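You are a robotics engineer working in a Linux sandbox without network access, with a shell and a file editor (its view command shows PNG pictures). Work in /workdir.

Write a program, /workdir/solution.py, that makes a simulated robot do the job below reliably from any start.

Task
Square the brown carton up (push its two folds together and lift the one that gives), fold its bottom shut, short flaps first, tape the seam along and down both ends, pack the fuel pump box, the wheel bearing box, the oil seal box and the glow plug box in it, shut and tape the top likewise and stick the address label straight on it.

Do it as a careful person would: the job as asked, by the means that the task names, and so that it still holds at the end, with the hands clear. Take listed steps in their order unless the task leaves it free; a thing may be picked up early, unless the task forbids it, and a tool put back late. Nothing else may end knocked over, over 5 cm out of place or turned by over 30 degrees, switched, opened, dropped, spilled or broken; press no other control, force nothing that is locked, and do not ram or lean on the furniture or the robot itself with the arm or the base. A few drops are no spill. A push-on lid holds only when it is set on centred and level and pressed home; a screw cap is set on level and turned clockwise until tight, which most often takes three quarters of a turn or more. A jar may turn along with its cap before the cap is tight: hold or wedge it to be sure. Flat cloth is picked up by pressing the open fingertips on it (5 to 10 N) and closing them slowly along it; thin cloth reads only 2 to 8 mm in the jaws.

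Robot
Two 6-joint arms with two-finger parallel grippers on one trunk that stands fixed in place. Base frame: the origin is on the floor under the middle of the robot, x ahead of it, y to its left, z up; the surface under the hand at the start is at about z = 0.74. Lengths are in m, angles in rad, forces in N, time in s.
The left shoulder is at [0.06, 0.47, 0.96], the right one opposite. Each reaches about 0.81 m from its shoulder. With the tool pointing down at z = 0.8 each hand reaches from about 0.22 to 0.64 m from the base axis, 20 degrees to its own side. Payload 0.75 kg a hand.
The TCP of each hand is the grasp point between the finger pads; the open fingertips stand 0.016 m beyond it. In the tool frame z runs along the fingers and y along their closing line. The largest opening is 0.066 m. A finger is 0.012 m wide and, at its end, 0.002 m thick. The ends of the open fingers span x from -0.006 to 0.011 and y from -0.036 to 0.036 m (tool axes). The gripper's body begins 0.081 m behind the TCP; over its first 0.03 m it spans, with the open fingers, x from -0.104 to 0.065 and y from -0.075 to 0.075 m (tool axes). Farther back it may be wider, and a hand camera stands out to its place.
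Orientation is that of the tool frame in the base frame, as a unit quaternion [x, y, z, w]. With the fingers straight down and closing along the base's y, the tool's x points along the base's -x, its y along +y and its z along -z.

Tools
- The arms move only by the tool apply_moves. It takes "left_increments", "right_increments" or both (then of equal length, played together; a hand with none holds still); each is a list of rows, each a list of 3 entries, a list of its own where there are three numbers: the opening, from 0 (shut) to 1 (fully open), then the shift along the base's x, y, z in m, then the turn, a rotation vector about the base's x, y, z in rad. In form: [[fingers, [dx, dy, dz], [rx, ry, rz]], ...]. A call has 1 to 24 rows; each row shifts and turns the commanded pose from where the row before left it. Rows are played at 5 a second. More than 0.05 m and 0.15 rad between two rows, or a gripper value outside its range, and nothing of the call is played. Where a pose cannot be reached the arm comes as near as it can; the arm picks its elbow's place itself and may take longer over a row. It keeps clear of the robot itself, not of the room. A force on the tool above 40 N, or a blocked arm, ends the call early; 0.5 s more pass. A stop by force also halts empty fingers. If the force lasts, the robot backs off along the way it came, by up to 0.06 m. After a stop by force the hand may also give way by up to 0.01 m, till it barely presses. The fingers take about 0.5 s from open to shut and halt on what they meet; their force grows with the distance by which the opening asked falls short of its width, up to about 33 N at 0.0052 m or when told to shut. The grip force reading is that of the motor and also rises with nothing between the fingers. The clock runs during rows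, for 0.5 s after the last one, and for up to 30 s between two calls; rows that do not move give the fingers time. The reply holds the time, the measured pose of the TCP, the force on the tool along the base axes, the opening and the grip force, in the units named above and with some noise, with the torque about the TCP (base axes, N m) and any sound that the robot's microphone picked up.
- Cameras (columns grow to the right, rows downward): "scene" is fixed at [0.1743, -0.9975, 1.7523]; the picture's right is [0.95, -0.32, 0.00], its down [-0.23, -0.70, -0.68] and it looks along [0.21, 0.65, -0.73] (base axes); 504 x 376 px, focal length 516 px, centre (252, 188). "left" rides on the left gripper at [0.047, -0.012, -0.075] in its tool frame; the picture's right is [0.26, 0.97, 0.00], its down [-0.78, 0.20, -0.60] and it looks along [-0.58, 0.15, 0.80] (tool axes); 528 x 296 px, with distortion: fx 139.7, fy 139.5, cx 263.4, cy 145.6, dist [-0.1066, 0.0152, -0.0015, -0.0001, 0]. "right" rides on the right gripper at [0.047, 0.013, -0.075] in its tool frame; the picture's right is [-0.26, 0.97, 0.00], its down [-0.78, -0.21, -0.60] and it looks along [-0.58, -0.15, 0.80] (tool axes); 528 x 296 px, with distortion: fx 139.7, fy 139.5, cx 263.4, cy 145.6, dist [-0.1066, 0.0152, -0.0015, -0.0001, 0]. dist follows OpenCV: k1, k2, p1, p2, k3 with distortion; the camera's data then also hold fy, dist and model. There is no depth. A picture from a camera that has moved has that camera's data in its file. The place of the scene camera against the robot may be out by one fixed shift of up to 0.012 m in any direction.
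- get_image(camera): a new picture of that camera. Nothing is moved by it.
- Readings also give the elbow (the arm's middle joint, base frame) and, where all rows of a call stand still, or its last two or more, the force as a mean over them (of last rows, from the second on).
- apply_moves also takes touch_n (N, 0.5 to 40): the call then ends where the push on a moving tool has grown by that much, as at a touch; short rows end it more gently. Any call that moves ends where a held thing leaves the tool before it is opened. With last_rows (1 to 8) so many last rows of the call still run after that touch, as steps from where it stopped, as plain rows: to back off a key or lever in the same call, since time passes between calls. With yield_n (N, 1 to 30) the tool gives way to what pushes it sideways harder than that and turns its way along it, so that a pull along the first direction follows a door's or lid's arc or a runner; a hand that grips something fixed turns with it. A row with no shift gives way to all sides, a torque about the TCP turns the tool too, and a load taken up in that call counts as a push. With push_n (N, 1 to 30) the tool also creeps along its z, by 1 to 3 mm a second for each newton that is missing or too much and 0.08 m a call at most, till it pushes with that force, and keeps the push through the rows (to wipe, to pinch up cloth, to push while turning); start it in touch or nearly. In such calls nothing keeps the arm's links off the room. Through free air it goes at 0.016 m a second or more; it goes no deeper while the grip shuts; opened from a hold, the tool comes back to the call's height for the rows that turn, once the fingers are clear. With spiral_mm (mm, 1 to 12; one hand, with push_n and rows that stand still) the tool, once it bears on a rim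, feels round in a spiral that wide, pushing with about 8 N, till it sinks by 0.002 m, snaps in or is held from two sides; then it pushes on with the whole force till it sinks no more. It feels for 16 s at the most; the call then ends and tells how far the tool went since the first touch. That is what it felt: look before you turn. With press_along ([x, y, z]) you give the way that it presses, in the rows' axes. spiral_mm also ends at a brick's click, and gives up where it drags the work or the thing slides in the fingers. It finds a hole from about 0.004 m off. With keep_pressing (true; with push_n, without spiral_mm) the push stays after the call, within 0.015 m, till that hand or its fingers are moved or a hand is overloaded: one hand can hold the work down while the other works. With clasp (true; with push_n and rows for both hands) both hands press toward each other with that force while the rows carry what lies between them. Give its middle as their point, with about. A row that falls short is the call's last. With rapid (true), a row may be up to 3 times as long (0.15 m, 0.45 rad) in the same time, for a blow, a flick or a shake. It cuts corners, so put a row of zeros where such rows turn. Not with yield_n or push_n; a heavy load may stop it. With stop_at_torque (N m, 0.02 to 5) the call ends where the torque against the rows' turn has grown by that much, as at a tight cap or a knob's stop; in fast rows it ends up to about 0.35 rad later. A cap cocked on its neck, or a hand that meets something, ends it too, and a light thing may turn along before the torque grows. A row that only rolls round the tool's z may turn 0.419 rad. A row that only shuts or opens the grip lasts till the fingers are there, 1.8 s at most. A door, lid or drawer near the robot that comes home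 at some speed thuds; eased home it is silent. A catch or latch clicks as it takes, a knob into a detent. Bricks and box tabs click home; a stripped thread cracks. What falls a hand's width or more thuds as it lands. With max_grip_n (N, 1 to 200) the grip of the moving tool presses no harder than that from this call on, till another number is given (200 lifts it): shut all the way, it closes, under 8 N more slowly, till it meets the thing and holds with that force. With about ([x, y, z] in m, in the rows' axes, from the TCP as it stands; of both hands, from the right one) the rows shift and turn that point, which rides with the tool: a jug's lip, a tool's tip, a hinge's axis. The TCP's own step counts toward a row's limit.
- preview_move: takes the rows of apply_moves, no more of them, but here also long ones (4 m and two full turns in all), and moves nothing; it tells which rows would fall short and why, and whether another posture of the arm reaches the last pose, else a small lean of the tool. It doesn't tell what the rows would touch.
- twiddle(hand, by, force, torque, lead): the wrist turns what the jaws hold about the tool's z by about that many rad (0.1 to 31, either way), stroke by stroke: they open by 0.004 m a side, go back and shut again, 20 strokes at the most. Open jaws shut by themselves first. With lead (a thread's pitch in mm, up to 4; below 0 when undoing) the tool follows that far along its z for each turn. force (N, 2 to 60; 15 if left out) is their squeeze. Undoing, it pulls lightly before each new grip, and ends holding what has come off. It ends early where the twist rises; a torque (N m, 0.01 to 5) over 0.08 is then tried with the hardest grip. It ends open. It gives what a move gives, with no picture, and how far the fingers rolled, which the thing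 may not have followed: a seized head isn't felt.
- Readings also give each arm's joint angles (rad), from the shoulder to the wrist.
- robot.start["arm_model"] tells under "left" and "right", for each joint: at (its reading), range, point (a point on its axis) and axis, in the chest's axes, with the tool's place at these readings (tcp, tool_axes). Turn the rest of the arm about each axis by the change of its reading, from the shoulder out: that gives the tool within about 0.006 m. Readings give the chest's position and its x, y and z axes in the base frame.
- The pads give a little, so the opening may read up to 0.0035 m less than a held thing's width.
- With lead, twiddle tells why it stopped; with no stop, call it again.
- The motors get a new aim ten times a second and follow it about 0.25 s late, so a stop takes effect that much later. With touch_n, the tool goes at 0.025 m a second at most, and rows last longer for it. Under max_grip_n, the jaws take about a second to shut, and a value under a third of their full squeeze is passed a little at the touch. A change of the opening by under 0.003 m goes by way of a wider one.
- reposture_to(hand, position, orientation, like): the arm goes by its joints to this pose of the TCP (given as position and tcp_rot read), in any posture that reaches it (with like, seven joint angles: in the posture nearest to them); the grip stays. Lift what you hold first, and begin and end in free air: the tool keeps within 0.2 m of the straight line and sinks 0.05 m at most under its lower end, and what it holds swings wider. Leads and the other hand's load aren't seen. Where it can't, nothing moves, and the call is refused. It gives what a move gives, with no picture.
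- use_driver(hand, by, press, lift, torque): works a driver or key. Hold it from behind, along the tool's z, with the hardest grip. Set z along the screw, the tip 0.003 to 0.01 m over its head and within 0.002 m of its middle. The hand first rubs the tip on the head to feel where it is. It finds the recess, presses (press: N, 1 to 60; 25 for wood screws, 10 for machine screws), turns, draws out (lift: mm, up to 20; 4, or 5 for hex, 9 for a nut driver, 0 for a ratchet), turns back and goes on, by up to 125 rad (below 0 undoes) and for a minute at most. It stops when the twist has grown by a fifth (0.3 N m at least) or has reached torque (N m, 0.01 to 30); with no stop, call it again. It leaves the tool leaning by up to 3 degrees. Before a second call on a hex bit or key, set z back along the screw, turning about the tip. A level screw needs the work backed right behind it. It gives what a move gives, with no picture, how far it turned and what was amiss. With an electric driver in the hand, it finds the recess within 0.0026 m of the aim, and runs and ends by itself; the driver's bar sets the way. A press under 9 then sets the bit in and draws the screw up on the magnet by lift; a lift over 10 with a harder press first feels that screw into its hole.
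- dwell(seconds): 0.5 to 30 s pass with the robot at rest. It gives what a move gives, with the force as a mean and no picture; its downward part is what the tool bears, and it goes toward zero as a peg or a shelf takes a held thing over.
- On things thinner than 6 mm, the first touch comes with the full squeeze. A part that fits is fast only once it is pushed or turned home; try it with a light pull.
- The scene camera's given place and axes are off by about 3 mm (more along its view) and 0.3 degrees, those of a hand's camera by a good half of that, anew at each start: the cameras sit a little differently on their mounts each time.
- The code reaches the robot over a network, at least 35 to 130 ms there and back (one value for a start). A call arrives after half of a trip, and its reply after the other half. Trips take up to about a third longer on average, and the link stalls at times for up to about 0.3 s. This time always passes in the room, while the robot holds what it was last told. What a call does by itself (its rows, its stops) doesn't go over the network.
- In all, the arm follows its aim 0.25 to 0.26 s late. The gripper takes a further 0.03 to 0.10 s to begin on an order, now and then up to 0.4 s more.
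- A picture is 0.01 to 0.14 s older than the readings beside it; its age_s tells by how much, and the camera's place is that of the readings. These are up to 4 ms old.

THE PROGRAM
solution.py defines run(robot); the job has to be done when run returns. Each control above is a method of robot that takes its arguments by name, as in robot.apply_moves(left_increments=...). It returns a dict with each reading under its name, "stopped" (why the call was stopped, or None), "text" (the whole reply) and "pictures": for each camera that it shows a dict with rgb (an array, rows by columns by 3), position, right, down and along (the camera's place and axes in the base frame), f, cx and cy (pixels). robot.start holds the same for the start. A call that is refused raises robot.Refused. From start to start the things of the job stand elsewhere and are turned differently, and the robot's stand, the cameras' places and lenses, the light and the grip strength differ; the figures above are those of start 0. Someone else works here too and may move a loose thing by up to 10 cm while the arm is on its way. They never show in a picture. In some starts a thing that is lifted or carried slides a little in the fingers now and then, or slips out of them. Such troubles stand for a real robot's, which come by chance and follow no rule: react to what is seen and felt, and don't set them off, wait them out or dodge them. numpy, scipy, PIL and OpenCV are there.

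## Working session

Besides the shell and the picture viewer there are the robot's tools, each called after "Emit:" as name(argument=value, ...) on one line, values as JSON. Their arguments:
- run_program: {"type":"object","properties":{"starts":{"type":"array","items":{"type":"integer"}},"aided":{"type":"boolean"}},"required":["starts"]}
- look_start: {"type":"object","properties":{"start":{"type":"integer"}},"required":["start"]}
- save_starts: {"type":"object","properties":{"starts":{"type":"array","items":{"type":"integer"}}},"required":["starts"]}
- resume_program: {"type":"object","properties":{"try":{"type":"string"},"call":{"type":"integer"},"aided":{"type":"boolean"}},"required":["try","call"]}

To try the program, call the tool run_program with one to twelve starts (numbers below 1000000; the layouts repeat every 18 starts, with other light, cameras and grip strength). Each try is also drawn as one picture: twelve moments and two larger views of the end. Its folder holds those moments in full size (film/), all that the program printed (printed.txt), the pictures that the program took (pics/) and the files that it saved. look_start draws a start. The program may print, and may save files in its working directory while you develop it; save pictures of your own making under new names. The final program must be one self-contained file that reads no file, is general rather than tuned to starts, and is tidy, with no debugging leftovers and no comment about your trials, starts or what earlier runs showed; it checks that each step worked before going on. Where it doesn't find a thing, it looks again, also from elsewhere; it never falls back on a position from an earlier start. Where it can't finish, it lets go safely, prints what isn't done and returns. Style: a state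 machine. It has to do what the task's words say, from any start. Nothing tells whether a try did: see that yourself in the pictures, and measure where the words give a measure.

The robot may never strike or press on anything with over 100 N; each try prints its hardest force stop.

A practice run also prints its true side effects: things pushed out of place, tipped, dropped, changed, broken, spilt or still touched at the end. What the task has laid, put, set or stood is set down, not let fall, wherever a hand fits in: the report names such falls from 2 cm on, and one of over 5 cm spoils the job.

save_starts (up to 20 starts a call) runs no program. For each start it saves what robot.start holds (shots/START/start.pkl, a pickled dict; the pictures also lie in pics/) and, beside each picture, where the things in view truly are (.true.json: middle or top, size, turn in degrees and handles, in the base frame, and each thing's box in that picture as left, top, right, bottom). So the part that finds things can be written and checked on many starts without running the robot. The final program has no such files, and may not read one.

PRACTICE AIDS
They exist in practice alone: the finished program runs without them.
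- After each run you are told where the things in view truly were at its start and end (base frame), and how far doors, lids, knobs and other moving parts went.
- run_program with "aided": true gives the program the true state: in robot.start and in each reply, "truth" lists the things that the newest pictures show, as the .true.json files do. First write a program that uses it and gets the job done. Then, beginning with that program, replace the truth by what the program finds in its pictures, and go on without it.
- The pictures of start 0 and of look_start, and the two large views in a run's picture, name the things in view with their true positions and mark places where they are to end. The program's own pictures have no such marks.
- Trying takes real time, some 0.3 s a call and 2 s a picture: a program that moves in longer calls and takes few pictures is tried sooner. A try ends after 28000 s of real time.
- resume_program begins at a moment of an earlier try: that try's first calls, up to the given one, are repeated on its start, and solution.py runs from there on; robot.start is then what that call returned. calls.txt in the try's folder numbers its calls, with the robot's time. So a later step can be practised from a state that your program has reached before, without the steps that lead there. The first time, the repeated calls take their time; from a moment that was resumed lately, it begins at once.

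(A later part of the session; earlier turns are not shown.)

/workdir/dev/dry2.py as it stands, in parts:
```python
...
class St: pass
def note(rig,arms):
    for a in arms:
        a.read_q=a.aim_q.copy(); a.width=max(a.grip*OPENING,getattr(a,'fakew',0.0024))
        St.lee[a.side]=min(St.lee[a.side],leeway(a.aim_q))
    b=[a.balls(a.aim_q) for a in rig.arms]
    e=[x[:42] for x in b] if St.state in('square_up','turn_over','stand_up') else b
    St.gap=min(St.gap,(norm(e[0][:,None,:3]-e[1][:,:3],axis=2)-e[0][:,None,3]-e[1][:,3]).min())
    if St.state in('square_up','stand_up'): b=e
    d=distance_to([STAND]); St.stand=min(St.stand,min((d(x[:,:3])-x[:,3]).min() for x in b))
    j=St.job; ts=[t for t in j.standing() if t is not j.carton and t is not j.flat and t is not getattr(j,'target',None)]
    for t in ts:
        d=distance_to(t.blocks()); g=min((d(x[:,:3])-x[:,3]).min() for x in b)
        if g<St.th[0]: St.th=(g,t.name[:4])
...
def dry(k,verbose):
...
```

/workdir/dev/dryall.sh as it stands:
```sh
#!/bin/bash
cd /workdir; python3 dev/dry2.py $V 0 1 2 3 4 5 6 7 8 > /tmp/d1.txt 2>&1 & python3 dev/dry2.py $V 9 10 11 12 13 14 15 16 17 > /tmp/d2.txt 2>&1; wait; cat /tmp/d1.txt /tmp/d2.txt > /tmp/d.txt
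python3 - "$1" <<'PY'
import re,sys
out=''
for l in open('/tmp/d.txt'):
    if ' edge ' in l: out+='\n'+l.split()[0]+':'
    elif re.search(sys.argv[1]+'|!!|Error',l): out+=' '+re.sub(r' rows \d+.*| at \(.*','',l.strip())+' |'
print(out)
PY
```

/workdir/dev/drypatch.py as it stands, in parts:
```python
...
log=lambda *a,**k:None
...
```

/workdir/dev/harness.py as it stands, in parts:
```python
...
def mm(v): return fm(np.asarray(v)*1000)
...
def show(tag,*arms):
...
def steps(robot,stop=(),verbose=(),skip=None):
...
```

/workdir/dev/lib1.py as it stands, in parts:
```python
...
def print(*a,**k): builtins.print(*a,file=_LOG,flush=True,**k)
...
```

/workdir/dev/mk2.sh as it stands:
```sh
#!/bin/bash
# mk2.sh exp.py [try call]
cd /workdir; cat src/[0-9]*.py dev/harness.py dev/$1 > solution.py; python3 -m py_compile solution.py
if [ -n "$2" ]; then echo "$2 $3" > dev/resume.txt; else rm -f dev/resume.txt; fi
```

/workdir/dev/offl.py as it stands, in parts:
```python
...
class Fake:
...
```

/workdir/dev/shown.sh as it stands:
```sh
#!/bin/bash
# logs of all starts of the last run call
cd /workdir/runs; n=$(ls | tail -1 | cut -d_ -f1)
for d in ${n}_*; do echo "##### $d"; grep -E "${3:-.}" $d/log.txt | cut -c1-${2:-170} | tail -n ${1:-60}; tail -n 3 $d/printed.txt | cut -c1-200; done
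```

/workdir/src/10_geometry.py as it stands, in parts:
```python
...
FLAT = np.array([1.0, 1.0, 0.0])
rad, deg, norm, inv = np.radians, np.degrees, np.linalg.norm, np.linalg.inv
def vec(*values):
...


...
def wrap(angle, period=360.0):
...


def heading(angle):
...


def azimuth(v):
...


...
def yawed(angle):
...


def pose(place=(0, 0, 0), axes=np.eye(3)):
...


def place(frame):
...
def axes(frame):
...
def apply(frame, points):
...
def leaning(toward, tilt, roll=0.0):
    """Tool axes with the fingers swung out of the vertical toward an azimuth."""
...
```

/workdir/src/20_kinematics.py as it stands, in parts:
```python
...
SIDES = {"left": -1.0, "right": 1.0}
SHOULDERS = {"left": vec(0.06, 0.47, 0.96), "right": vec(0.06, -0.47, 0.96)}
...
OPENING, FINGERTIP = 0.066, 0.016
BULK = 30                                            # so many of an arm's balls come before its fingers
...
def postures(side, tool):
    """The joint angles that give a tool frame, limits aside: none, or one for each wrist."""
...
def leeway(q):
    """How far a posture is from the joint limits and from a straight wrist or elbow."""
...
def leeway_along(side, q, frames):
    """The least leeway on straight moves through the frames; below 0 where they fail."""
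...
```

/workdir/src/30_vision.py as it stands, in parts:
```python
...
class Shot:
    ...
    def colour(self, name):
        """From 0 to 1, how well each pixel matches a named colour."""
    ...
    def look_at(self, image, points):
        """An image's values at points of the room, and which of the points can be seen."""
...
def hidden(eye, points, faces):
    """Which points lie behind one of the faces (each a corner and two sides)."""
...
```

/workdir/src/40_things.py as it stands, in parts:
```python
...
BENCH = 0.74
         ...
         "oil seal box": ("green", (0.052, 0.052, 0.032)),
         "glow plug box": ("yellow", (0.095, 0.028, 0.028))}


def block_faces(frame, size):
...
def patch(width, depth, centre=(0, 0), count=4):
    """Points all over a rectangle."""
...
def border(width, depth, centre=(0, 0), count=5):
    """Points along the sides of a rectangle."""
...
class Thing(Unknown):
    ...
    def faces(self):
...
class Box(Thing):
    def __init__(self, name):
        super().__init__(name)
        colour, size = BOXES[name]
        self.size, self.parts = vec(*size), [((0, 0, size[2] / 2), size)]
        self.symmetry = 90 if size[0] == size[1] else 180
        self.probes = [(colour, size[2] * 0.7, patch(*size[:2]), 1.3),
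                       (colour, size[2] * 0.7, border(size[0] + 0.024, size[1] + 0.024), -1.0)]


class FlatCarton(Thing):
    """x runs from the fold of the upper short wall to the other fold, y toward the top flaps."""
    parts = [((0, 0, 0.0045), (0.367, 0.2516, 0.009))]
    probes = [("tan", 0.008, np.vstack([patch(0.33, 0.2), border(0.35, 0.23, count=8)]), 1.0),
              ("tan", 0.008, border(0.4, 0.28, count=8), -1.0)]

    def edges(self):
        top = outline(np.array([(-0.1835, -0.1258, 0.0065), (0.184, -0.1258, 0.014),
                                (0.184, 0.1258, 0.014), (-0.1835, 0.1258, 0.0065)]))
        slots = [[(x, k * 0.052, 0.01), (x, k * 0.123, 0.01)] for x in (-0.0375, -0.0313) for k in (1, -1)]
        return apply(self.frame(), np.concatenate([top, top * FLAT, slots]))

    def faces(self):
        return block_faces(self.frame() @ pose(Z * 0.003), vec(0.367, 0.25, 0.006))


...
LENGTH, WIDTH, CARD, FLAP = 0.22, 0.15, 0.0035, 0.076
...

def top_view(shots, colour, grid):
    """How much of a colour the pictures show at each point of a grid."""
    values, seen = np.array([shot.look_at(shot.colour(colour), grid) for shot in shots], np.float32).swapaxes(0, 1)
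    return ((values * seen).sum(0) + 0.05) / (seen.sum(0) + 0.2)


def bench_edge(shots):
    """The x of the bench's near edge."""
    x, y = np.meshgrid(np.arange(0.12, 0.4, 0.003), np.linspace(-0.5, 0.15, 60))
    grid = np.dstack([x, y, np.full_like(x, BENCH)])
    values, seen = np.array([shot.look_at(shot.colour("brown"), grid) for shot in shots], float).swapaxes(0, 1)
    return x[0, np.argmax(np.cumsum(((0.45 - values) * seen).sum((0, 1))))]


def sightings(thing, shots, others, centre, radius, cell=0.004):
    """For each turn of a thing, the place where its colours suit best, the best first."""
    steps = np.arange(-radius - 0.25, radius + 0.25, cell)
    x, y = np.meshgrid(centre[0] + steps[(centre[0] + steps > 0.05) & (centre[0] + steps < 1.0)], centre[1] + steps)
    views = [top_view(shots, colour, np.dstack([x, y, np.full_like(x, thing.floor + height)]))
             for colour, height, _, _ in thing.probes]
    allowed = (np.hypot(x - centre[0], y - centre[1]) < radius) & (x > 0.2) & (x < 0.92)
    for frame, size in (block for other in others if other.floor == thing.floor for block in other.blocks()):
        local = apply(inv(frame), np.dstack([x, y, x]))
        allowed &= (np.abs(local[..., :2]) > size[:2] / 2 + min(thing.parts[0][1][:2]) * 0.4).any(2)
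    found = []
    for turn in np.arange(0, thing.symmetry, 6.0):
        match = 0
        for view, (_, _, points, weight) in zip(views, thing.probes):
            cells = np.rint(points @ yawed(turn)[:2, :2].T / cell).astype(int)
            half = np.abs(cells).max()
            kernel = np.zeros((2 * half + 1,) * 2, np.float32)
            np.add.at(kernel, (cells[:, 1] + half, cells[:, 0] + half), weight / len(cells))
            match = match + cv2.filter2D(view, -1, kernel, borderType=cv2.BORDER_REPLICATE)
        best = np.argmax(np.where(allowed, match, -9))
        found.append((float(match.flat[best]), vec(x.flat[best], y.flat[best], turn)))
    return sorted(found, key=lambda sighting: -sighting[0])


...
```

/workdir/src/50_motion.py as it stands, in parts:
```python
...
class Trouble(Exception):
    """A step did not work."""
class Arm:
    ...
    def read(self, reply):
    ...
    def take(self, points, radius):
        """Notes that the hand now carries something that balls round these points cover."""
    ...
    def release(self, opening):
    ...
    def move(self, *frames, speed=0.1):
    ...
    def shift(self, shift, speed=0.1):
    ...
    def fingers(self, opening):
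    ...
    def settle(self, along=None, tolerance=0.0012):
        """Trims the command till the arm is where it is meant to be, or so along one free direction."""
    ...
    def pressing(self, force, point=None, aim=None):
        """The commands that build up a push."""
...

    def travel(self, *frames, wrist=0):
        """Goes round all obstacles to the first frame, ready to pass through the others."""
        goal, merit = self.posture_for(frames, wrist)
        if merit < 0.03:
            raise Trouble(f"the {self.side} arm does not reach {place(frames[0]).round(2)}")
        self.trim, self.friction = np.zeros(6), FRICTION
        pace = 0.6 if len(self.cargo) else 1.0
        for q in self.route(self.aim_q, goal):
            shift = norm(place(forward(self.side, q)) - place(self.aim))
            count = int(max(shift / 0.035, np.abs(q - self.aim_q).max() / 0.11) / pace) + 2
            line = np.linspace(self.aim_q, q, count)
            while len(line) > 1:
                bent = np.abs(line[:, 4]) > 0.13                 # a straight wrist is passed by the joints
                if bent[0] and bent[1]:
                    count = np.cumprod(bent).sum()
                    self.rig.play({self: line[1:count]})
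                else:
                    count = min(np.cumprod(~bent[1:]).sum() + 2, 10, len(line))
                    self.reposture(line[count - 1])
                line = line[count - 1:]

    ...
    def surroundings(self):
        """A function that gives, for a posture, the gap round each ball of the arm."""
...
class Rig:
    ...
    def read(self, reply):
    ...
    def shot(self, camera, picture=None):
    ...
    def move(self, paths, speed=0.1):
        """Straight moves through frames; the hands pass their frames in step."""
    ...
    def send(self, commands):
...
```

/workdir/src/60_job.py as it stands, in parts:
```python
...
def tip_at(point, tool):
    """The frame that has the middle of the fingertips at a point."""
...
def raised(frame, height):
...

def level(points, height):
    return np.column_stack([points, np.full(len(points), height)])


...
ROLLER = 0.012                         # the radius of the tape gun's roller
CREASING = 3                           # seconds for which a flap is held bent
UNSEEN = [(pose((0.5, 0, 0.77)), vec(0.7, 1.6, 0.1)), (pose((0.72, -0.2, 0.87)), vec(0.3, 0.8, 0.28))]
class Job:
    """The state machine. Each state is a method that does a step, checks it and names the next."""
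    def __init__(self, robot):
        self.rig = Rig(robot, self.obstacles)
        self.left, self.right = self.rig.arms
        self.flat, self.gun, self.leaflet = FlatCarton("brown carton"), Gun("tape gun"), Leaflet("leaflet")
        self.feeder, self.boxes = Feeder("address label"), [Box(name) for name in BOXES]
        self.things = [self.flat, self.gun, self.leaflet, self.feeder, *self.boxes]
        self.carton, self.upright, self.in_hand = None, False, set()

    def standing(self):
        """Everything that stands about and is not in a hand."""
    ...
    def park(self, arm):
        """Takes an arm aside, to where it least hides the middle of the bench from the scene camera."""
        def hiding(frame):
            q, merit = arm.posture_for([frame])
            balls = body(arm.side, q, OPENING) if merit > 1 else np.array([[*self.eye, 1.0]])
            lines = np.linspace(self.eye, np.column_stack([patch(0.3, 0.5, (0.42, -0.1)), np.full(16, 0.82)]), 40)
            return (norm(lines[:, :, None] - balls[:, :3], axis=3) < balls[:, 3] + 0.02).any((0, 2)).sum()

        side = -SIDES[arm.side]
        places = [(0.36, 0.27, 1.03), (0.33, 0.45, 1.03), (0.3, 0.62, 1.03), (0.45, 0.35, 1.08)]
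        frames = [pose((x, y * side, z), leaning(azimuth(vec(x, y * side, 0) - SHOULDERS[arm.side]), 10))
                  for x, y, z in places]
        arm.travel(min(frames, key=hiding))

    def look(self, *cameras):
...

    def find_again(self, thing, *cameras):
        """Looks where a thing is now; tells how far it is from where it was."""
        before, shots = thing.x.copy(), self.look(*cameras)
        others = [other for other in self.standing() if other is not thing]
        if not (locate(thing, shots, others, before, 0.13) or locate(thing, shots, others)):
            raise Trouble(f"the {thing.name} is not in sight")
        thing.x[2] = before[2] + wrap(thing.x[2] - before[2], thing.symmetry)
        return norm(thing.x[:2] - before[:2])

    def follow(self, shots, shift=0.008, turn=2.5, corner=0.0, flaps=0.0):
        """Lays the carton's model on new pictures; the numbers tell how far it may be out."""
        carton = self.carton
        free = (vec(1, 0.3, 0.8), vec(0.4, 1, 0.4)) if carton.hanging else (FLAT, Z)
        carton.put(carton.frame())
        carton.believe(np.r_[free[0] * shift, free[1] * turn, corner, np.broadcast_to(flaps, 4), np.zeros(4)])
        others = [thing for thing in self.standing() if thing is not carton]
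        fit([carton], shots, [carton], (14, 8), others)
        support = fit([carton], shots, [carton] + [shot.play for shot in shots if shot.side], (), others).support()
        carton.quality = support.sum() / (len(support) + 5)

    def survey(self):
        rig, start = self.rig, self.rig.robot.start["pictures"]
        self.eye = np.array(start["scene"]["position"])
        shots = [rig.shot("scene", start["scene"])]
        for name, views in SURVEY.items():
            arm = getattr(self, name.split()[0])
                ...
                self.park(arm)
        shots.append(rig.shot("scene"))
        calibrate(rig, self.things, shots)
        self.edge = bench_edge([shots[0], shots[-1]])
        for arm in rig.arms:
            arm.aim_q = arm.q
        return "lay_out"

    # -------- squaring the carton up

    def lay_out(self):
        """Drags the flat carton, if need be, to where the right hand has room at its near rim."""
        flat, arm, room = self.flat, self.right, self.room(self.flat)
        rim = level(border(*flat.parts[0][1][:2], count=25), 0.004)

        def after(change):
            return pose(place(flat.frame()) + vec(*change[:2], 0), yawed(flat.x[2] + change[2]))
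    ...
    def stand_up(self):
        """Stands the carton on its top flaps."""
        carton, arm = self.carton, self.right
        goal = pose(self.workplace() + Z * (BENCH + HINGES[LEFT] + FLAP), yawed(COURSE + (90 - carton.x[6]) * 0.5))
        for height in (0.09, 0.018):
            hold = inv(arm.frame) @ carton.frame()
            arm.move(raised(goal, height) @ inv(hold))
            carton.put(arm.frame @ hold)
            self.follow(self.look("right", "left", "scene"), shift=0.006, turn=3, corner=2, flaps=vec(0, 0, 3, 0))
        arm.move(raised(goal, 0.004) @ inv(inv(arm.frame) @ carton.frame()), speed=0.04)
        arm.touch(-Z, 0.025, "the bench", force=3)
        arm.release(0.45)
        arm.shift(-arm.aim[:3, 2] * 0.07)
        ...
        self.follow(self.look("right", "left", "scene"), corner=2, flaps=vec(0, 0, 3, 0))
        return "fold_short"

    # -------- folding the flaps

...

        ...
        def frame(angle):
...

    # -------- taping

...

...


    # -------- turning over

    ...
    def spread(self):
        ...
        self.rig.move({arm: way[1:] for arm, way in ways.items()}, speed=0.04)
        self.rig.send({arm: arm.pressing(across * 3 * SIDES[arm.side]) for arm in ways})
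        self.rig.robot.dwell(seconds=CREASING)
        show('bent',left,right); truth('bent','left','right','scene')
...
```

```bash
cd /workdir; python3 - <<'E'
s=open('src/60_job.py').read()
a=s.index("    # -------- squaring the carton up"); b=s.index("    # -------- folding the flaps"); c=s.index("    # -------- taping"); d=s.index("    # -------- turning over")
open('src/60_job.py','w').write(s[:a]); open('src/61_square.py','w').write(s[a:b]); open('src/62_fold.py','w').write(s[b:c])
open('src/63_tape.py','w').write(s[c:d].rstrip()+'\n\n'); open('src/64_turn.py','w').write(s[d:].rstrip()+'\n\n')
E
cat > src/65_pack.py <<'E'
    # -------- packing

    def berth(self, box):
        """The right hand's frame for a box in the carton: two stacks, one at either end."""
        carton, order = self.carton, self.boxes.index(box)
        side = 1 if order < 2 else -1
        course = carton.frame()[:3, 0] * side
        floor = BENCH + 2 * CARD + sum(other.size[2] for other in self.boxes[order // 2 * 2:order])
        middle = place(carton.frame()) * FLAT + course * (0.046 if order == 1 else 0.05)
        return tip_at(middle + Z * (floor + box.size[2] - BITE), leaning(azimuth(course), PACKING, 180))

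    def next_hop(self, box):
        """The arm, its grip on a box, and the spot on the bench to take it to; no spot if it can go right in."""
        right, room = self.right, self.room(box)
        self.in_hand.add(box)
        ease = {arm: arm.ease() for arm in self.rig.arms}
        self.in_hand.remove(box)
        packing, others = box.grips([PACKING], [180]), box.grips(range(0, 50, 15), [0, 180])
        merit, grip = max(((ease[right](box.frame() @ grip), grip) for grip in packing), key=first)
        if merit > 0.4:
            return right, grip, None
        picks = [(ease[arm](box.frame() @ grip), arm, grip) for arm in ease for grip in others]
        picks = sorted((pick for pick in picks if pick[0] > 0.2), key=first, reverse=True)
        points = level(patch(0.36, 0.72, (0.44, -0.12), 24), box.size[2] / 2 + BENCH)
        points = points[(room(points) > norm(box.size[:2]) / 2 + 0.02) & (points[:, 0] > self.edge + 0.06)]
        points = points[np.argsort(norm(points - place(box.frame()), axis=1))]
        spots = [pose((x, y, BENCH), yawed(turn)) for x, y, _ in points for turn in range(0, box.symmetry, 30)]
        for onward in (packing, others[2::2]):
            best = (0.3, None)
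            for spot in spots:
                for merit, arm, grip in picks:
                    if merit > best[0] and (merit := min(merit, ease[arm](spot @ grip))) > best[0]:
                        merit = min(merit, max(ease[right](spot @ then) for then in onward) - 0.2)
                        best = max(best, (merit, (arm, grip, spot)), key=first)
                        break
                if best[0] > 0.55:
                    break
            if best[1]:
                return best[1]
        raise Trouble(f"no way to bring the {box.name} to the carton")

    def pick(self, arm, box, grip):
        """Lifts a box off the bench. Tells whether it was still where it had been seen."""
        arm.travel(raised(box.frame() @ grip, 0.07), box.frame() @ grip, wrist=1)
        if self.find_again(box, arm.side) > 0.015:
            return False
        hold = box.frame() @ grip
        arm.move(raised(hold, 0.028))
        arm.settle()
        arm.move(hold, speed=0.05)
        arm.settle()
        arm.fingers(0.0)
        self.in_hand.add(box)
        arm.take(apply(box.frame(), level(patch(*box.size[:2], count=3), box.size[2] / 2)), box.size[2] * 0.6)
        arm.shift(Z * 0.04, speed=0.06)
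        self.check_hold(arm, box)
        return True

    def check_hold(self, arm, box):
        if not -0.005 < arm.width - box.size[1] < 0.003:
            raise Trouble(f"the {box.name} is not in the {arm.side} hand")

    def set_down(self, arm, box, grip, goal):
        arm.move(raised(goal, 0.012), speed=0.06)
        arm.settle(Z)
        self.check_hold(arm, box)
        arm.move(goal, speed=0.03)
        arm.settle(Z)
        show('down',arm)
        box.put(arm.frame @ inv(grip))
        arm.release(min((box.size[1] + 0.014) / OPENING, 1.0))
        self.in_hand.remove(box)

    def pack(self):
        """Takes the next box a step on: into the carton, or to where the right hand can take it from."""
        right = self.right
        box = next((box for box in self.boxes if box not in self.packed), None)
        if box is None:
            return "fold_short"
        for arm in self.rig.arms:
            arm.grip = 1.0
            self.park(arm)
        self.find_again(box, "scene", "left", "right")
        arm, grip, spot = self.next_hop(box)
        log('   hop',box.name,arm.side,'tilt%.0f'%deg(np.arccos(-grip[2,2])),spot is not None and mm(place(spot)))
        if not self.pick(arm, box, grip):
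            return "pack"
        if spot is not None:
            arm.travel(raised(spot @ grip, 0.04), spot @ grip)
            self.set_down(arm, box, grip, spot @ grip)
            arm.shift(Z * 0.07)
            self.find_again(box, arm.side)
            return "pack"
        right.travel(raised(self.berth(box), 0.19), self.berth(box))
        self.follow(self.look("right", "left", "scene"), corner=1, flaps=2)
        right.move(raised(self.berth(box), 0.1))
        right.settle()
        self.set_down(right, box, grip, self.berth(box))
        right.shift(Z * 0.03, speed=0.05)
        right.move(raised(self.berth(box), 0.16))
        shots = self.look("right")
        self.follow(shots + self.look("scene"), corner=1, flaps=2)
        if not locate(box, shots, [self.carton], box.x, 0.03):
            raise Trouble(f"the {box.name} is not seen in the carton")
        log('   packed',box.name,terr(box),box.quality,mm(apply(inv(self.carton.frame()),place(box.frame()))))
        self.packed.append(box)
        return "pack"

E
python3 - <<'E'
import re
def sub(f,a,b,n=1):
    s=open(f).read(); assert a in s,(f,a); open(f,'w').write(s.replace(a,b) if n==0 else s.replace(a,b,n))
sub('/workdir/src/40_things.py','''                       (colour, size[2] * 0.7, border(size[0] + 0.024, size[1] + 0.024), -1.0)]
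''','''                       (colour, size[2] * 0.7, border(size[0] + 0.024, size[1] + 0.024), -1.0)]

    def put(self, frame):
        self.x, self.floor = vec(*place(frame)[:2], azimuth(frame[:3, 0])), frame[2, 3]
        if self.floor < BENCH + CARD:
            self.floor = BENCH

    def grips(self, tilts, rolls):
        """Frames of a hand that holds it across, in its own axes."""
        return [tip_at(Z * (self.size[2] - BITE), leaning(turn, tilt, roll))
                for tilt in tilts for turn in range(0, 360, self.symmetry) for roll in rolls]
''')
sub('/workdir/src/40_things.py','''         "glow plug box": ("yellow", (0.095, 0.028, 0.028))}
''','''         "glow plug box": ("yellow", (0.095, 0.028, 0.028))}
BITE = 0.015                                         # how far the fingertips reach down a box's sides
''')
sub('/workdir/src/50_motion.py','''    def travel(self, *frames, wrist=0):''','''    def ease(self):
        """A function that rates, up to 1, how well the hand can come down to a frame."""
        gaps = self.surroundings()

        def rating(frame):
            q = postures(self.side, frame)
            if not q or leeway(q[0]) < 0.05:
                return 0.0
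            gap = gaps(q[0])[0]
            merit = min(leeway(q[0]) / 0.3, gap[:BULK].min() / 0.025, gap[BULK:BULK + 16].min() / 0.008, 1.0)
            return merit and min(merit, leeway_along(self.side, q[0], [raised(frame, 0.07)]) / 0.3)

        return rating

    def travel(self, *frames, wrist=0):''')
sub('/workdir/src/60_job.py','''def level(points, height):''','''def first(items):
    return items[0]


def level(points, height):''')
sub('/workdir/src/60_job.py','''CREASING = 3 ''','''PACKING = 10                           # the hand's tilt toward the end of the carton that it fills
CREASING = 3 ''')
sub('/workdir/src/60_job.py','''self.carton, self.upright, self.in_hand = None, False, set()''','''self.carton, self.upright, self.in_hand, self.packed = None, False, set(), []''')
sub('/workdir/src/64_turn.py','''        self.rig.send({arm: arm.pressing(across * 3 * SIDES[arm.side]) for arm in ways})
''','''        self.rig.send({arm: arm.pressing(across * 7 * SIDES[arm.side]) for arm in ways})
''')
E
cat >> dev/drypatch.py <<'E'
terr=lambda *a:''
def locate(*a,**k): a[0].quality=1; return True
_pk=Job.pick
def _pick(s,arm,box,grip):
    s.target=box; St.hops=getattr(St,'hops','')+f' {box.name.split()[1][:4]}:{arm.side[0]}{deg(np.arccos(-grip[2,2])):.0f}'; return _pk(s,arm,box,grip)
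Job.pick=_pick; Job.check_hold=lambda *a:None
_st=Job.standing
_fs=Job.fold_short
def _fold(s):
    if s.upright: print('   hops',St.hops,'cpu %.0f'%(time.process_time()-St.t0)); St.hops=''
    else: St.t0=time.process_time()
    return _fs(s)
Job.fold_short=_fold
E
sed -i 's/if t is not j.carton and t is not j.flat and/if t is not j.carton and t is not j.flat and t not in j.packed and/' dev/dry2.py
time python3 dev/dry2.py -v 4
```

```text
   hops  pump:l15 pump:r30 pump:r10 bear:r10 seal:r30 seal:r10 plug:l0 plug:r10 cpu 10
4 edge 0.294: 
   lay_out: lee 1.00 1.00 arms 1000 stand 1000  1000 rep 0 rows 0
   take_flap: lee 0.14 0.23 arms 45 stand 6 whee 12 rep 1 rows 77
   lift: lee 1.00 0.31 arms 228 stand 45 oil  18 rep 0 rows 50
   square_up: lee 0.21 0.46 arms 14 stand 85 whee 224 rep 2 rows 91
   stand_up: lee 1.00 0.28 arms 320 stand 85 glow 256 rep 0 rows 29 at (413,-222) flat (475,-252)
   fold_short: lee 1.00 0.16 arms 201 stand 85 whee 190 rep 1 rows 94
   fold_long: lee 0.21 0.38 arms 16 stand 85 whee 130 rep 1 rows 58
   shut: lee 0.28 0.22 arms 56 stand 85 whee 130 rep 0 rows 63
   take_gun: lee 1.00 0.45 arms 123 stand 85 tape -2 rep 0 rows 33
   tape: lee 0.14 0.51 arms 1 stand 79 leaf 108 rep 1 rows 177
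   put_gun_back: lee 1.00 0.45 arms 258 stand 85 leaf 123 rep 0 rows 59
   check_tape: lee 1.00 0.49 arms 292 stand 85 tape 64 rep 0 rows 67
   turn_over: lee 0.15 0.42 arms 157 stand 65 whee 19 rep 1 rows 101
   spread: lee 0.24 0.53 arms 80 stand 85 oil  89 rep 0 rows 82
   pack: lee 0.16 0.67 arms 97 stand 85 addr 6 rep 1 rows 112
   pack: lee 0.30 0.17 arms 100 stand 85 oil  19 rep 0 rows 93
   pack: lee 0.93 0.31 arms 344 stand 85 tape 90 rep 0 rows 101
   pack: lee 0.93 0.15 arms 95 stand 85 glow 57 rep 0 rows 100
   pack: lee 0.93 0.24 arms 190 stand 85 glow 39 rep 0 rows 55
   pack: lee 0.93 0.21 arms 169 stand 85 glow 37 rep 0 rows 105
   pack: lee 0.40 0.74 arms 303 stand 85 addr 108 rep 0 rows 86
   pack: lee 0.57 0.23 arms 137 stand 70 addr 103 rep 0 rows 102
   pack: lee 1.00 1.00 arms 1000 stand 1000  1000 rep 0 rows 0
   fold_short: lee 1.00 0.54 arms 283 stand 85 addr 205 rep 0 rows 78
   fold_long: lee 0.18 0.59 arms 16 stand 85 addr 135 rep 1 rows 62
   shut: lee 0.17 0.47 arms 60 stand 85 addr 158 rep 0 rows 64
   take_gun: lee 1.00 0.45 arms 130 stand 85 tape -2 rep 0 rows 33
   tape: lee 0.16 0.50 arms 4 stand 48 leaf 106 rep 1 rows 178
   put_gun_back: lee 1.00 0.45 arms 285 stand 43 leaf 120 rep 0 rows 61
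   check_tape: lee 1.00 0.49 arms 308 stand 85 tape 49 rep 0 rows 66
real	0m13.790s
user	0m13.960s
sys	0m0.032s
```

```bash
cd /workdir; time V=-v dev/dryall.sh "hops"
```

```text
0: !! pack: no way to bring the oil seal box to the carton line 1802 |
1: !! pack: no way to bring the wheel bearing box to the carton line 1802 |
2: !! pack: no way to bring the fuel pump box to the carton line 1802 |
3: !! pack: no way to bring the fuel pump box to the carton line 1802 | hops  pump:l15 pump:r30 pump:r10 bear:r10 pump:l0 pump:r10 pump:l15 pump:r30 pump:r10 bear:r10 seal:r30 seal:r10 plug:l0 plug:r10 cpu 10 |
4: hops  pump:l0 pump:r10 bear:r15 bear:r10 seal:l30 seal:r10 plug:l15 plug:r10 cpu 9 |
5:
6: !! pack: no way to bring the fuel pump box to the carton line 1802 | hops  pump:l45 pump:r45 pump:r10 bear:r10 seal:l15 seal:r10 plug:l0 plug:r10 cpu 11 |
7: hops  pump:l30 pump:r10 bear:l0 bear:r10 seal:l15 seal:r10 plug:l0 plug:r10 cpu 11 |
8:
9: !! pack: no way to bring the fuel pump box to the carton line 1802 |
10: !! pack: no way to bring the fuel pump box to the carton line 1802 | hops  pump:l0 pump:r45 pump:r10 bear:r10 seal:l30 seal:r10 plug:l0 plug:r10 cpu 10 |
11: hops  pump:l30 pump:r30 pump:r10 bear:r10 seal:l0 seal:r10 plug:l0 plug:r10 cpu 11 |
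12: hops  pump:l0 pump:r10 bear:l0 bear:r10 seal:l30 seal:r10 plug:l0 plug:r10 cpu 11 |
13: hops  pump:l30 pump:r10 bear:l0 bear:r10 seal:l30 seal:r10 plug:l0 plug:r10 cpu 9 |
14:
15: !! pack: no way to bring the fuel pump box to the carton line 1802 | hops  pump:l30 pump:r15 pump:r10 bear:r30 bear:r10 seal:l0 seal:r10 plug:l0 plug:r10 cpu 14 |
16: hops  pump:l15 pump:r15 pump:r10 bear:l0 bear:r10 seal:l0 seal:r10 plug:l0 plug:r10 cpu 12 |
17:
real	1m50.507s
user	3m19.159s
sys	0m0.117s
```

```bash
cd /workdir; cat > dev/dry3.py <<'E'
"""from saved dry states: dry3.py state layouts"""
exec(open('/workdir/dev/dry2.py').read().split("if __name__")[0])
import copy
class P(pickle.Pickler):
    def persistent_id(s,o):
        if isinstance(o,Fake): return 'R'
def save(job,k,state):
    with open(f'/tmp/dry_{k}_{state}.pkl','wb') as f: P(f).dump(job)
def load(k,state):
    st=pickle.load(open(f'/workdir/shots/{k}/start.pkl','rb')); r=Fake(st); r.dwell=lambda **k:st
    class U(pickle.Unpickler):
        def persistent_load(s,n): return r
    job=St.job=U(open(f'/tmp/dry_{k}_{state}.pkl','rb')).load()
    St.lee={'left':9,'right':9}; St.gap=St.stand=9; St.th=(9,''); St.rep=St.rows=0; St.state=state; St.hops=''; St.t0=time.process_time()
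    return job
if __name__=='__main__':
    state=sys.argv[1]
    for k in map(int,sys.argv[2:]):
        def stop(s): save(s,k,state); return 'end'
        setattr(Job,state,stop); dry(k,False)
E
(python3 dev/dry3.py pack 0 1 2 3 4 5 6 7 8 >/dev/null & python3 dev/dry3.py pack 9 10 11 12 13 14 15 16 17 > /dev/null; wait)
cat > /tmp/a.py <<'E'
exec(open('/workdir/dev/dry3.py').read().rsplit("if __name__",1)[0])
for k in range(18):
    j=load(k,'pack')
    for a in j.rig.arms: a.grip=1.0; j.park(a)
    out=f'{k} {mm(place(j.carton.frame())[:2])}'
    for box in j.boxes:
        j.in_hand.add(box); e={a:a.ease() for a in j.rig.arms}
        gs=box.grips(range(0,50,15),[0,180])
        out+=' | '+box.name.split()[1][:4]+' '+' '.join('%.2f'%max(e[a](box.frame()@g) for g in gs) for a in e)
    print(out)
E
python3 /tmp/a.py
```

```text
0 (413,-208) | pump 1.00 0.00 | bear 1.00 0.77 | seal 0.00 0.27 | plug 1.00 0.00
1 (388,-202) | pump 1.00 0.00 | bear 0.00 0.00 | seal 1.00 0.45 | plug 1.00 0.52
2 (422,-202) | pump 0.93 0.00 | bear 1.00 0.70 | seal 0.53 0.27 | plug 1.00 0.00
3 (413,-202) | pump 1.00 0.00 | bear 1.00 0.56 | seal 1.00 0.00 | plug 1.00 0.00
4 (413,-222) | pump 1.00 0.00 | bear 1.00 0.79 | seal 0.00 0.45 | plug 1.00 0.28
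5 (382,-208) | pump 1.00 0.00 | bear 0.00 0.32 | seal 1.00 0.44 | plug 1.00 0.00
6 (408,-202) | pump 0.50 0.00 | bear 1.00 0.50 | seal 1.00 0.19 | plug 1.00 0.00
7 (388,-202) | pump 0.84 0.00 | bear 1.00 1.00 | seal 1.00 0.00 | plug 1.00 0.44
8 (388,-202) | pump 1.00 0.00 | bear 1.00 0.53 | seal 1.00 0.00 | plug 1.00 0.00
9 (372,-202) | pump 0.83 0.00 | bear 1.00 1.00 | seal 1.00 0.59 | plug 1.00 0.83
10 (382,-218) | pump 1.00 0.00 | bear 1.00 0.86 | seal 1.00 0.56 | plug 1.00 0.54
11 (388,-202) | pump 1.00 0.00 | bear 1.00 1.00 | seal 0.90 0.34 | plug 1.00 0.00
12 (338,-192) | pump 1.00 0.00 | bear 1.00 0.97 | seal 1.00 1.00 | plug 1.00 0.53
13 (402,-202) | pump 0.85 0.00 | bear 1.00 0.00 | seal 0.76 0.00 | plug 1.00 0.00
14 (388,-202) | pump 1.00 0.00 | bear 1.00 0.80 | seal 1.00 0.51 | plug 1.00 0.37
15 (388,-202) | pump 1.00 0.00 | bear 1.00 0.52 | seal 1.00 0.43 | plug 1.00 0.00
16 (402,-202) | pump 1.00 0.00 | bear 1.00 0.55 | seal 1.00 0.72 | plug 1.00 0.00
17 (388,-202) | pump 1.00 0.00 | bear 1.00 0.86 | seal 1.00 0.24 | plug 1.00 0.00
```

```bash
cd /workdir; cat > dev/sub.py <<'E'
def sub(f,a,b,n=1):
    f='/workdir/src/'+[x for x in __import__('os').listdir('/workdir/src') if x.startswith(f)][0] if not f.startswith('/') else f
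    s=open(f).read(); assert a in s,(f,a); open(f,'w').write(s.replace(a,b) if n==0 else s.replace(a,b,n))
def cut(f,a,b,new):
    f='/workdir/src/'+[x for x in __import__('os').listdir('/workdir/src') if x.startswith(f)][0] if not f.startswith('/') else f
    s=open(f).read(); i=s.index(a); j=s.index(b,i+1) if b else len(s); open(f,'w').write(s[:i]+new+s[j:])
E
python3 - <<'E'
exec(open('/workdir/dev/sub.py').read())
cut('65','    def next_hop','    def pick','''    def next_hop(self, box, aside=False):
        """The arm, its grip on a box and the spot on the bench to take it to; no spot if it can go right in.

        aside: the box is only to make room, by going to the right of the carton."""
        right, room = self.right, self.room(box)
        self.in_hand.add(box)
        ease = {arm: arm.ease() for arm in self.rig.arms}
        self.in_hand.remove(box)
        packing = box.grips([PACKING], [180])
        merit, grip = max(((ease[right](box.frame() @ grip), grip) for grip in packing), key=first)
        if merit > 0.4 and not aside:
            return right, grip, None
        picks = [(ease[arm](box.frame() @ grip) - 5 * norm(place(grip)[:2]), arm, grip)
                 for arm in ease for grip in box.grips((0, 15, 30, 40), (0, 180), (0, 0.016, -0.016))]
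        picks = sorted((pick for pick in picks if pick[0] > 0.1), key=first, reverse=True)
        points = patch(0.4, 1.0, (0.46, -0.26), 32)
        points = points[(points[:, 0] > self.edge + 0.055) & (points[:, 1] < (-0.3 if aside else 1))]
        spots = [pose((x, y, BENCH), yawed(turn)) for x, y in sorted(points, key=lambda point: norm(point - box.x[:2]))
                 for turn in range(0, box.symmetry, 30)]
        rim = level(border(*box.size[:2]), 0.015)
        spots = [spot for spot in spots if room(apply(spot, rim)).min() > 0.015]
        for onward in [packing] + [box.grips((20, 30, 40), [0])] * (not aside):
            best = (0.1, None)
            for spot in spots:
                limit = max(ease[right](spot @ grip) for grip in onward) - 0.4
                for merit, arm, grip in picks:
                    if min(merit, limit) > best[0]:
                        best = max(best, (min(merit, limit, ease[arm](spot @ grip)), (arm, grip, spot)), key=first)
                if best[0] > 0.5:
                    break
            if best[1]:
                return best[1]

''')
sub('65','''        arm, grip, spot = self.next_hop(box)
''','''        hops = ((other, self.next_hop(other, other is not box)) for other in self.boxes
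                if other is box or other not in self.packed and other.x[1] > -0.3)
        box, hop = next((hop for hop in hops if hop[1]), (box, None))
        if not hop:
            raise Trouble(f"no way to bring the {box.name} to the carton")
        arm, grip, spot = hop
''')
cut('40','    def grips','class FlatCarton','''    def grips(self, tilts, rolls, offsets=(0,)):
        """Frames of a hand that holds it across, in its own axes."""
        return [tip_at(heading(turn) * offset + Z * (self.size[2] - BITE), leaning(turn, tilt, roll))
                for tilt, turn, roll, offset in product(tilts, range(0, 360, self.symmetry), rolls, offsets)]


''')
cut('50','            q = postures(self.side, frame)\n            if not q','        return rating','''            found = [postures(self.side, step)[:1] for step in (frame, raised(frame, 0.07))]
            free = min(leeway(q[0]) if q and q[0][4] > 0 else 0.0 for q in found) / 0.3
            if free < 0.2:
                return 0.0
            gap = gaps(found[0][0])[0]
            return min(free, gap[:BULK].min() / 0.025, gap[BULK:].min() / 0.008, 1.0)

''')
E
cat > /tmp/a.py <<'E'
exec(open('/workdir/dev/dry3.py').read().rsplit("if __name__",1)[0])
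for k in map(int,sys.argv[1:]):
    j=load(k,'pack'); st='pack'
    try:
        n=0
        while st=='pack' and n<20: st=j.pack(); n+=1
    except Trouble as e: St.hops+=' !! '+str(e)
    print(k,St.hops,'cpu %.0f'%(time.process_time()-St.t0),'lee %.2f %.2f'%(St.lee['left'],St.lee['right']),St.th[1],'%.0f'%(St.th[0]*1000),flush=True)
E
(python3 /tmp/a.py 0 1 2 3 4 5 6 7 8 >/tmp/o1 & python3 /tmp/a.py 9 10 11 12 13 14 15 16 17 > /tmp/o2; wait); cat /tmp/o1 /tmp/o2
```

```text
0  pump:l0 pump:r30 pump:r10 bear:r10 seal:r30 seal:r10 plug:l0 plug:r10 cpu 15 lee 0.39 0.13 whee 11
1  pump:l0 pump:r10 seal:r30 plug:r40 !! no free way for the right arm cpu 19 lee 0.45 0.14 glow 9
2  pump:l0 pump:r15 pump:r10 bear:r40 bear:r10 seal:l30 seal:r10 plug:l0 plug:r10 cpu 16 lee 0.16 0.17 addr 3
3  pump:l0 pump:r10 bear:r15 bear:r10 seal:l15 seal:r10 plug:l0 plug:r10 cpu 12 lee 0.17 0.19 whee 9
4  pump:l15 pump:r30 pump:r10 bear:r10 seal:r15 seal:r10 plug:l0 plug:r10 cpu 10 lee 0.20 0.15 addr 6
5  pump:l0 pump:r10 bear:r15 bear:r10 seal:l30 seal:r10 plug:l15 plug:r10 cpu 10 lee 0.29 0.11 glow 12
6  pump:l30 pump:r10 bear:r40 bear:r10 seal:l40 seal:r10 plug:l0 plug:r10 cpu 14 lee 0.29 0.19 addr 6
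7  pump:l30 pump:r30 pump:r10 bear:r10 seal:l15 seal:r10 plug:l0 plug:r10 cpu 11 lee 0.35 0.17 addr 6
8  pump:l15 pump:r10 bear:l0 bear:r10 seal:l15 seal:r10 plug:l0 plug:r10 cpu 8 lee 0.24 0.28 whee 11
9  pump:l30 pump:r10 bear:r10 seal:l15 seal:r10 plug:l0 plug:r10 cpu 7 lee 0.13 0.18 oil  -1
10  pump:l0 pump:r40 pump:r10 bear:r10 seal:l15 seal:r10 plug:l0 plug:r10 cpu 13 lee 0.32 0.14 addr 5
11  pump:l0 pump:r10 bear:r10 seal:l15 seal:r10 plug:l0 plug:r10 cpu 7 lee 0.09 0.17 addr 8
12  pump:l30 pump:r10 bear:r10 seal:l0 seal:r10 plug:l0 plug:r10 cpu 8 lee 0.13 0.17 oil  15
13  pump:l30 pump:r10 bear:l0 bear:r10 seal:l40 seal:r10 plug:l15 plug:r10 cpu 13 lee 0.26 0.25 addr -0
14  pump:l15 pump:r10 bear:l0 bear:r10 seal:l30 seal:r10 plug:l0 plug:r10 cpu 6 lee 0.28 0.28 whee 3
15  pump:l15 pump:r10 bear:l0 bear:r10 seal:l0 seal:r10 plug:l0 plug:r10 cpu 6 lee 0.30 0.28 whee 5
16  pump:l15 pump:r10 bear:r30 bear:r10 seal:r30 seal:r10 plug:l15 plug:r10 cpu 14 lee 0.41 0.21 oil  6
17  pump:l0 pump:r10 bear:l0 bear:r10 seal:l0 seal:r10 plug:l0 plug:r10 cpu 10 lee 0.09 0.17 whee 27
```

```bash
cd /workdir; cat > dev/x3.py <<'E'
def run(robot): steps(robot,verbose=(),stop=())
E
dev/mk2.sh x3.py 075_start4 330
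```

```text
(no output)
```

Emit:
resume_program(try="075_start4", call=330, aided=true)

```text
start 4: the program ran to its end; ended at 590 s after 88 calls; force stops 0; side effects: none; picture: runs/076_start4/film.png
truly, at the start (base frame, m): brown carton middle [0.475, -0.177, 0.742], turned -90.0 degrees; fuel pump box middle [0.499, 0.108, 0.76], turned -65.0 degrees; brown carton inside top [0.43, -0.177, 0.818], turned -90.0 degrees; wheel bearing box middle [0.361, -0.005, 0.752], turned 19.0 degrees; oil seal box middle [0.504, -0.023, 0.756], turned 6.0 degrees; glow plug box middle [0.37, 0.138, 0.754], turned -94.0 degrees; address label middle [0.61, 0.083, 0.815], turned -90.0 degrees; brown carton left bottom flap middle [0.39, -0.142, 0.748], turned to 0.0 degrees (shut 90.0, open 0.0); brown carton front bottom flap middle [0.386, -0.177, 0.742], turned to 0.0 degrees (shut 90.0, open 0.0); brown carton back bottom flap middle [0.386, -0.327, 0.751], turned to 0.0 degrees (shut 90.0, open 0.0); brown carton left wall middle [0.475, -0.142, 0.748], turned to 2.0 degrees (shut 90.0, open 0.0); brown carton back wall middle [0.475, -0.327, 0.751], turned to 178.0 degrees (shut 90.0, open 0.0); brown carton left top flap middle [0.56, -0.142, 0.748], turned to 0.0 degrees (shut 90.0, open 0.0); brown carton front top flap middle [0.564, -0.177, 0.742], turned to 0.0 degrees (shut 90.0, open 0.0); brown carton back top flap middle [0.564, -0.327, 0.751], turned to 0.0 degrees (shut 90.0, open 0.0)
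truly, at the end (base frame, m): brown carton middle [0.448, -0.144, 0.793], turned -31.0 degrees; fuel pump box middle [0.445, 0.041, 0.76], turned -150.0 degrees; brown carton inside top [0.408, -0.209, 0.748], turned -31.0 degrees; wheel bearing box middle [0.361, -0.005, 0.752], turned 19.0 degrees; glow plug box middle [0.37, 0.138, 0.754], turned -94.0 degrees; address label middle [0.61, 0.083, 0.815], turned -90.0 degrees; brown carton right top flap middle [0.506, -0.269, 0.878], turned to 0.4 degrees (shut 90.0, open 0.0); brown carton back top flap middle [0.366, -0.292, 0.878], turned to -23.8 degrees (shut 90.0, open 0.0); brown carton front top flap middle [0.452, -0.137, 0.881], turned to -12.3 degrees (shut 90.0, open 0.0); brown carton right wall middle [0.507, -0.269, 0.793], turned to 87.4 degrees (shut 90.0, open 0.0); brown carton back wall middle [0.374, -0.278, 0.792], turned to 92.6 degrees (shut 90.0, open 0.0); brown carton left top flap middle [0.315, -0.153, 0.878], turned to -0.1 degrees (shut 90.0, open 0.0); brown carton right bottom flap middle [0.473, -0.25, 0.746], turned to 89.7 degrees (shut 90.0, open 0.0); brown carton back bottom flap middle [0.394, -0.245, 0.742], turned to 89.9 degrees (shut 90.0, open 0.0); brown carton left wall middle [0.315, -0.153, 0.793], turned to 87.4 degrees (shut 90.0, open 0.0); brown carton front bottom flap middle [0.428, -0.176, 0.742], turned to 89.8 degrees (shut 90.0, open 0.0)
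truly, parts that move: brown carton left bottom flap turns from 90 (shut) to 0 (open) degrees: 0 at the start, 0 to 90 on the way, 89.7 at the end; brown carton front bottom flap turns from 90 (shut) to 0 (open) degrees: 0 at the start, 0 to 89.8 on the way, 89.8 at the end; brown carton back bottom flap turns from 90 (shut) to 0 (open) degrees: 0 at the start, 0 to 90.3 on the way, 89.9 at the end; brown carton left wall turns from 90 (shut) to 0 (open) degrees: 2 at the start, 2 to 87.4 on the way, 87.4 at the end; brown carton back wall turns from 90 (shut) to 0 (open) degrees: 178 at the start, 92.6 to 178 on the way, 92.6 at the end; brown carton left top flap turns from 90 (shut) to 0 (open) degrees: 0 at the start, -0.2 to 0 on the way, -0.1 at the end; brown carton front top flap turns from 90 (shut) to 0 (open) degrees: 0 at the start, -26.6 to 0 on the way, -12.3 at the end; brown carton back top flap turns from 90 (shut) to 0 (open) degrees: 0 at the start, -48 to 4.1 on the way, -23.8 at the end
```

```bash
cd /workdir; dev/shown.sh 90 200
```

```text
##### 076_start4
  follow #339 o(411,-220,793) az149 w(-0.00,-0.01,1.00) th93 U(-0,-0,0,0) L(90,90,90,90) | q0.54 e(-4,-4,-1) r(-0,0,0) th-0 U(-1,1,1,6)
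astride #351 l (416,-137,903) e(-1,-0,-4) r(-0,-0,-0) F(1,-1,1) w30.0 lee0.27
astride #351 r (361,-283,911) e(1,0,-0) r(0,-0,-0) F(0,-0,2) w29.6 lee0.70
   TRUTH astride #353 o(411,-220,793) az-31 w(0.00,0.01,-1.00) th87 U(90,90,90,90) L(-0,0,0,-0)
bent #356 l (427,-103,899) e(-20,-15,7) r(-2,-0,-2) F(-4,-11,1) w31.6 lee0.42
bent #356 r (334,-323,902) e(1,7,5) r(1,-2,0) F(2,8,1) w31.2 lee0.58
   TRUTH bent #359 o(407,-216,793) az-29 w(-0.00,-0.00,-1.00) th87 U(90,90,90,90) L(-27,0,-44,-0)
  follow #368 o(411,-211,793) az149 w(-0.00,-0.00,1.00) th93 U(-12,-0,-24,0) L(90,90,90,90) | q0.57 e(-4,-3,-1) r(-0,0,0) th-0 U(-0,1,0,4)
=== pack at call 368 t=518 cpu=2
  again #373 fuel pump box moved 5 q0.51 at(491,104)110 err(-8,-4,-5)
   hop fuel pump box left tilt0 (441,37,740)
  again #375 fuel pump box moved 5 q0.63 at(496,105)115 err(-3,-3,-0)
down #391 l (455,46,781) e(-0,1,-0) r(1,0,-0) F(-0,0,-1) w51.6 lee0.16
  again #394 fuel pump box moved 2 q0.65 at(441,40)30 err(-4,-1,-0)
=== pack at call 394 t=558 cpu=5
  again #399 fuel pump box moved 20 q0.34 at(461,36)116 err(16,-5,86)
   hop fuel pump box left tilt0 (441,37,740)
  again #402 fuel pump box moved 20 q0.60 at(441,38)30 err(-4,-3,0)
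=== pack at call 402 t=572 cpu=7
  again #408 fuel pump box moved 24 q0.33 at(465,35)-59 err(20,-6,-89)
   hop fuel pump box left tilt15 (441,37,740)
  again #410 fuel pump box moved 21 q0.61 at(444,41)30 err(-1,-0,0)
=== pack at call 410 t=584 cpu=9
TROUBLE pack the fuel pump box is not in sight
 #415 l (358,270,1029) e(-2,-0,-1) r(0,-0,-0) F(2,-1,0) w65.6 lee0.93
 #415 r (452,-351,1086) e(2,-1,6) r(0,-1,-0) F(-0,-0,-1) w65.6 lee0.74
   TRUTH trouble #418 o(411,-211,793) az-31 w(0.00,0.00,-1.00) th87 U(90,90,90,90) L(-12,0,-24,-0)
sounds {'snap', 'rip'}
```

```bash
cd /workdir; python3 - <<'E'
exec(open('/workdir/dev/sub.py').read())
cut('40','def top_view','def bench_edge','''def top_view(shots, colour, grid, screened):
    """How much of a colour the pictures show at each point of a grid."""
    values, seen = np.array([shot.look_at(shot.colour(colour), grid) for shot in shots], np.float32).swapaxes(0, 1)
    seen *= ~screened
    return ((values * seen).sum(0) + 0.05) / (seen.sum(0) + 0.2)


''')
sub('40','''    views = [top_view(shots, colour, np.dstack([x, y, np.full_like(x, thing.floor + height)]))
''','''    screened = np.zeros((len(shots), *x.shape), bool)
    for carton in (other for other in others if isinstance(other, Carton)):
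        points = np.column_stack([x.ravel(), y.ravel(), np.full(x.size, thing.floor + thing.probes[0][1])])
        screened[:] = [hidden(place(shot.frame()), points, carton.faces()).reshape(x.shape) for shot in shots]
    views = [top_view(shots, colour, np.dstack([x, y, np.full_like(x, thing.floor + height)]), screened)
''')
cut('60','    def find_again','    def follow(','''    def find_again(self, thing, *cameras):
        """Looks where a thing is now, from elsewhere too if need be; tells how far it is from where it was."""
        before, shots = thing.x.copy(), self.look(*cameras)
        others = [other for other in self.standing() if other is not thing]
        if not locate(thing, shots, others, before, 0.13):
            self.search(thing, shots)
            return np.inf
        thing.x[2] = before[2] + wrap(thing.x[2] - before[2], thing.symmetry)
        return norm(thing.x[:2] - before[:2])

    def search(self, thing, shots):
        """Looks all over the bench with the hands that are free."""
        others = [other for other in self.standing() if other is not thing]
        for arm in (arm for arm in self.rig.arms if not arm.loads and not len(arm.cargo)):
            for where in LOOKOUTS[arm.side]:
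                arm.travel(pose(where, leaning(azimuth(where - SHOULDERS[arm.side]), 10)))
                shots = shots[-3:] + self.look(arm.side)
                if locate(thing, shots, others):
                    self.park(arm)
                    return
            self.park(arm)
        if not locate(thing, shots + self.look("scene"), others):
            raise Trouble(f"the {thing.name} is not in sight")

''')
sub('60','HOOK = ','''LOOKOUTS = {"left": np.array([(0.38, 0.22, 0.97), (0.36, 0.03, 1.0), (0.52, 0.2, 1.0)]),
            "right": np.array([(0.36, -0.48, 0.98), (0.52, -0.4, 1.02), (0.4, -0.2, 1.04)])}
HOOK = ''')
sub('65','''        for arm in self.rig.arms:
            arm.grip = 1.0
            self.park(arm)
        self.find_again(box, "scene", "left", "right")
''','''        for arm in self.rig.arms:
            arm.grip = 1.0
            self.park(arm)
''')
sub('60','''        arm.travel(min(frames, key=hiding))
''','''        if min(norm(place(frame) - place(arm.aim)) for frame in frames) > 0.01:
            arm.travel(min(frames, key=hiding))
''')
E
dev/mk2.sh x3.py 076_start4 368
```

```text
(no output)
```

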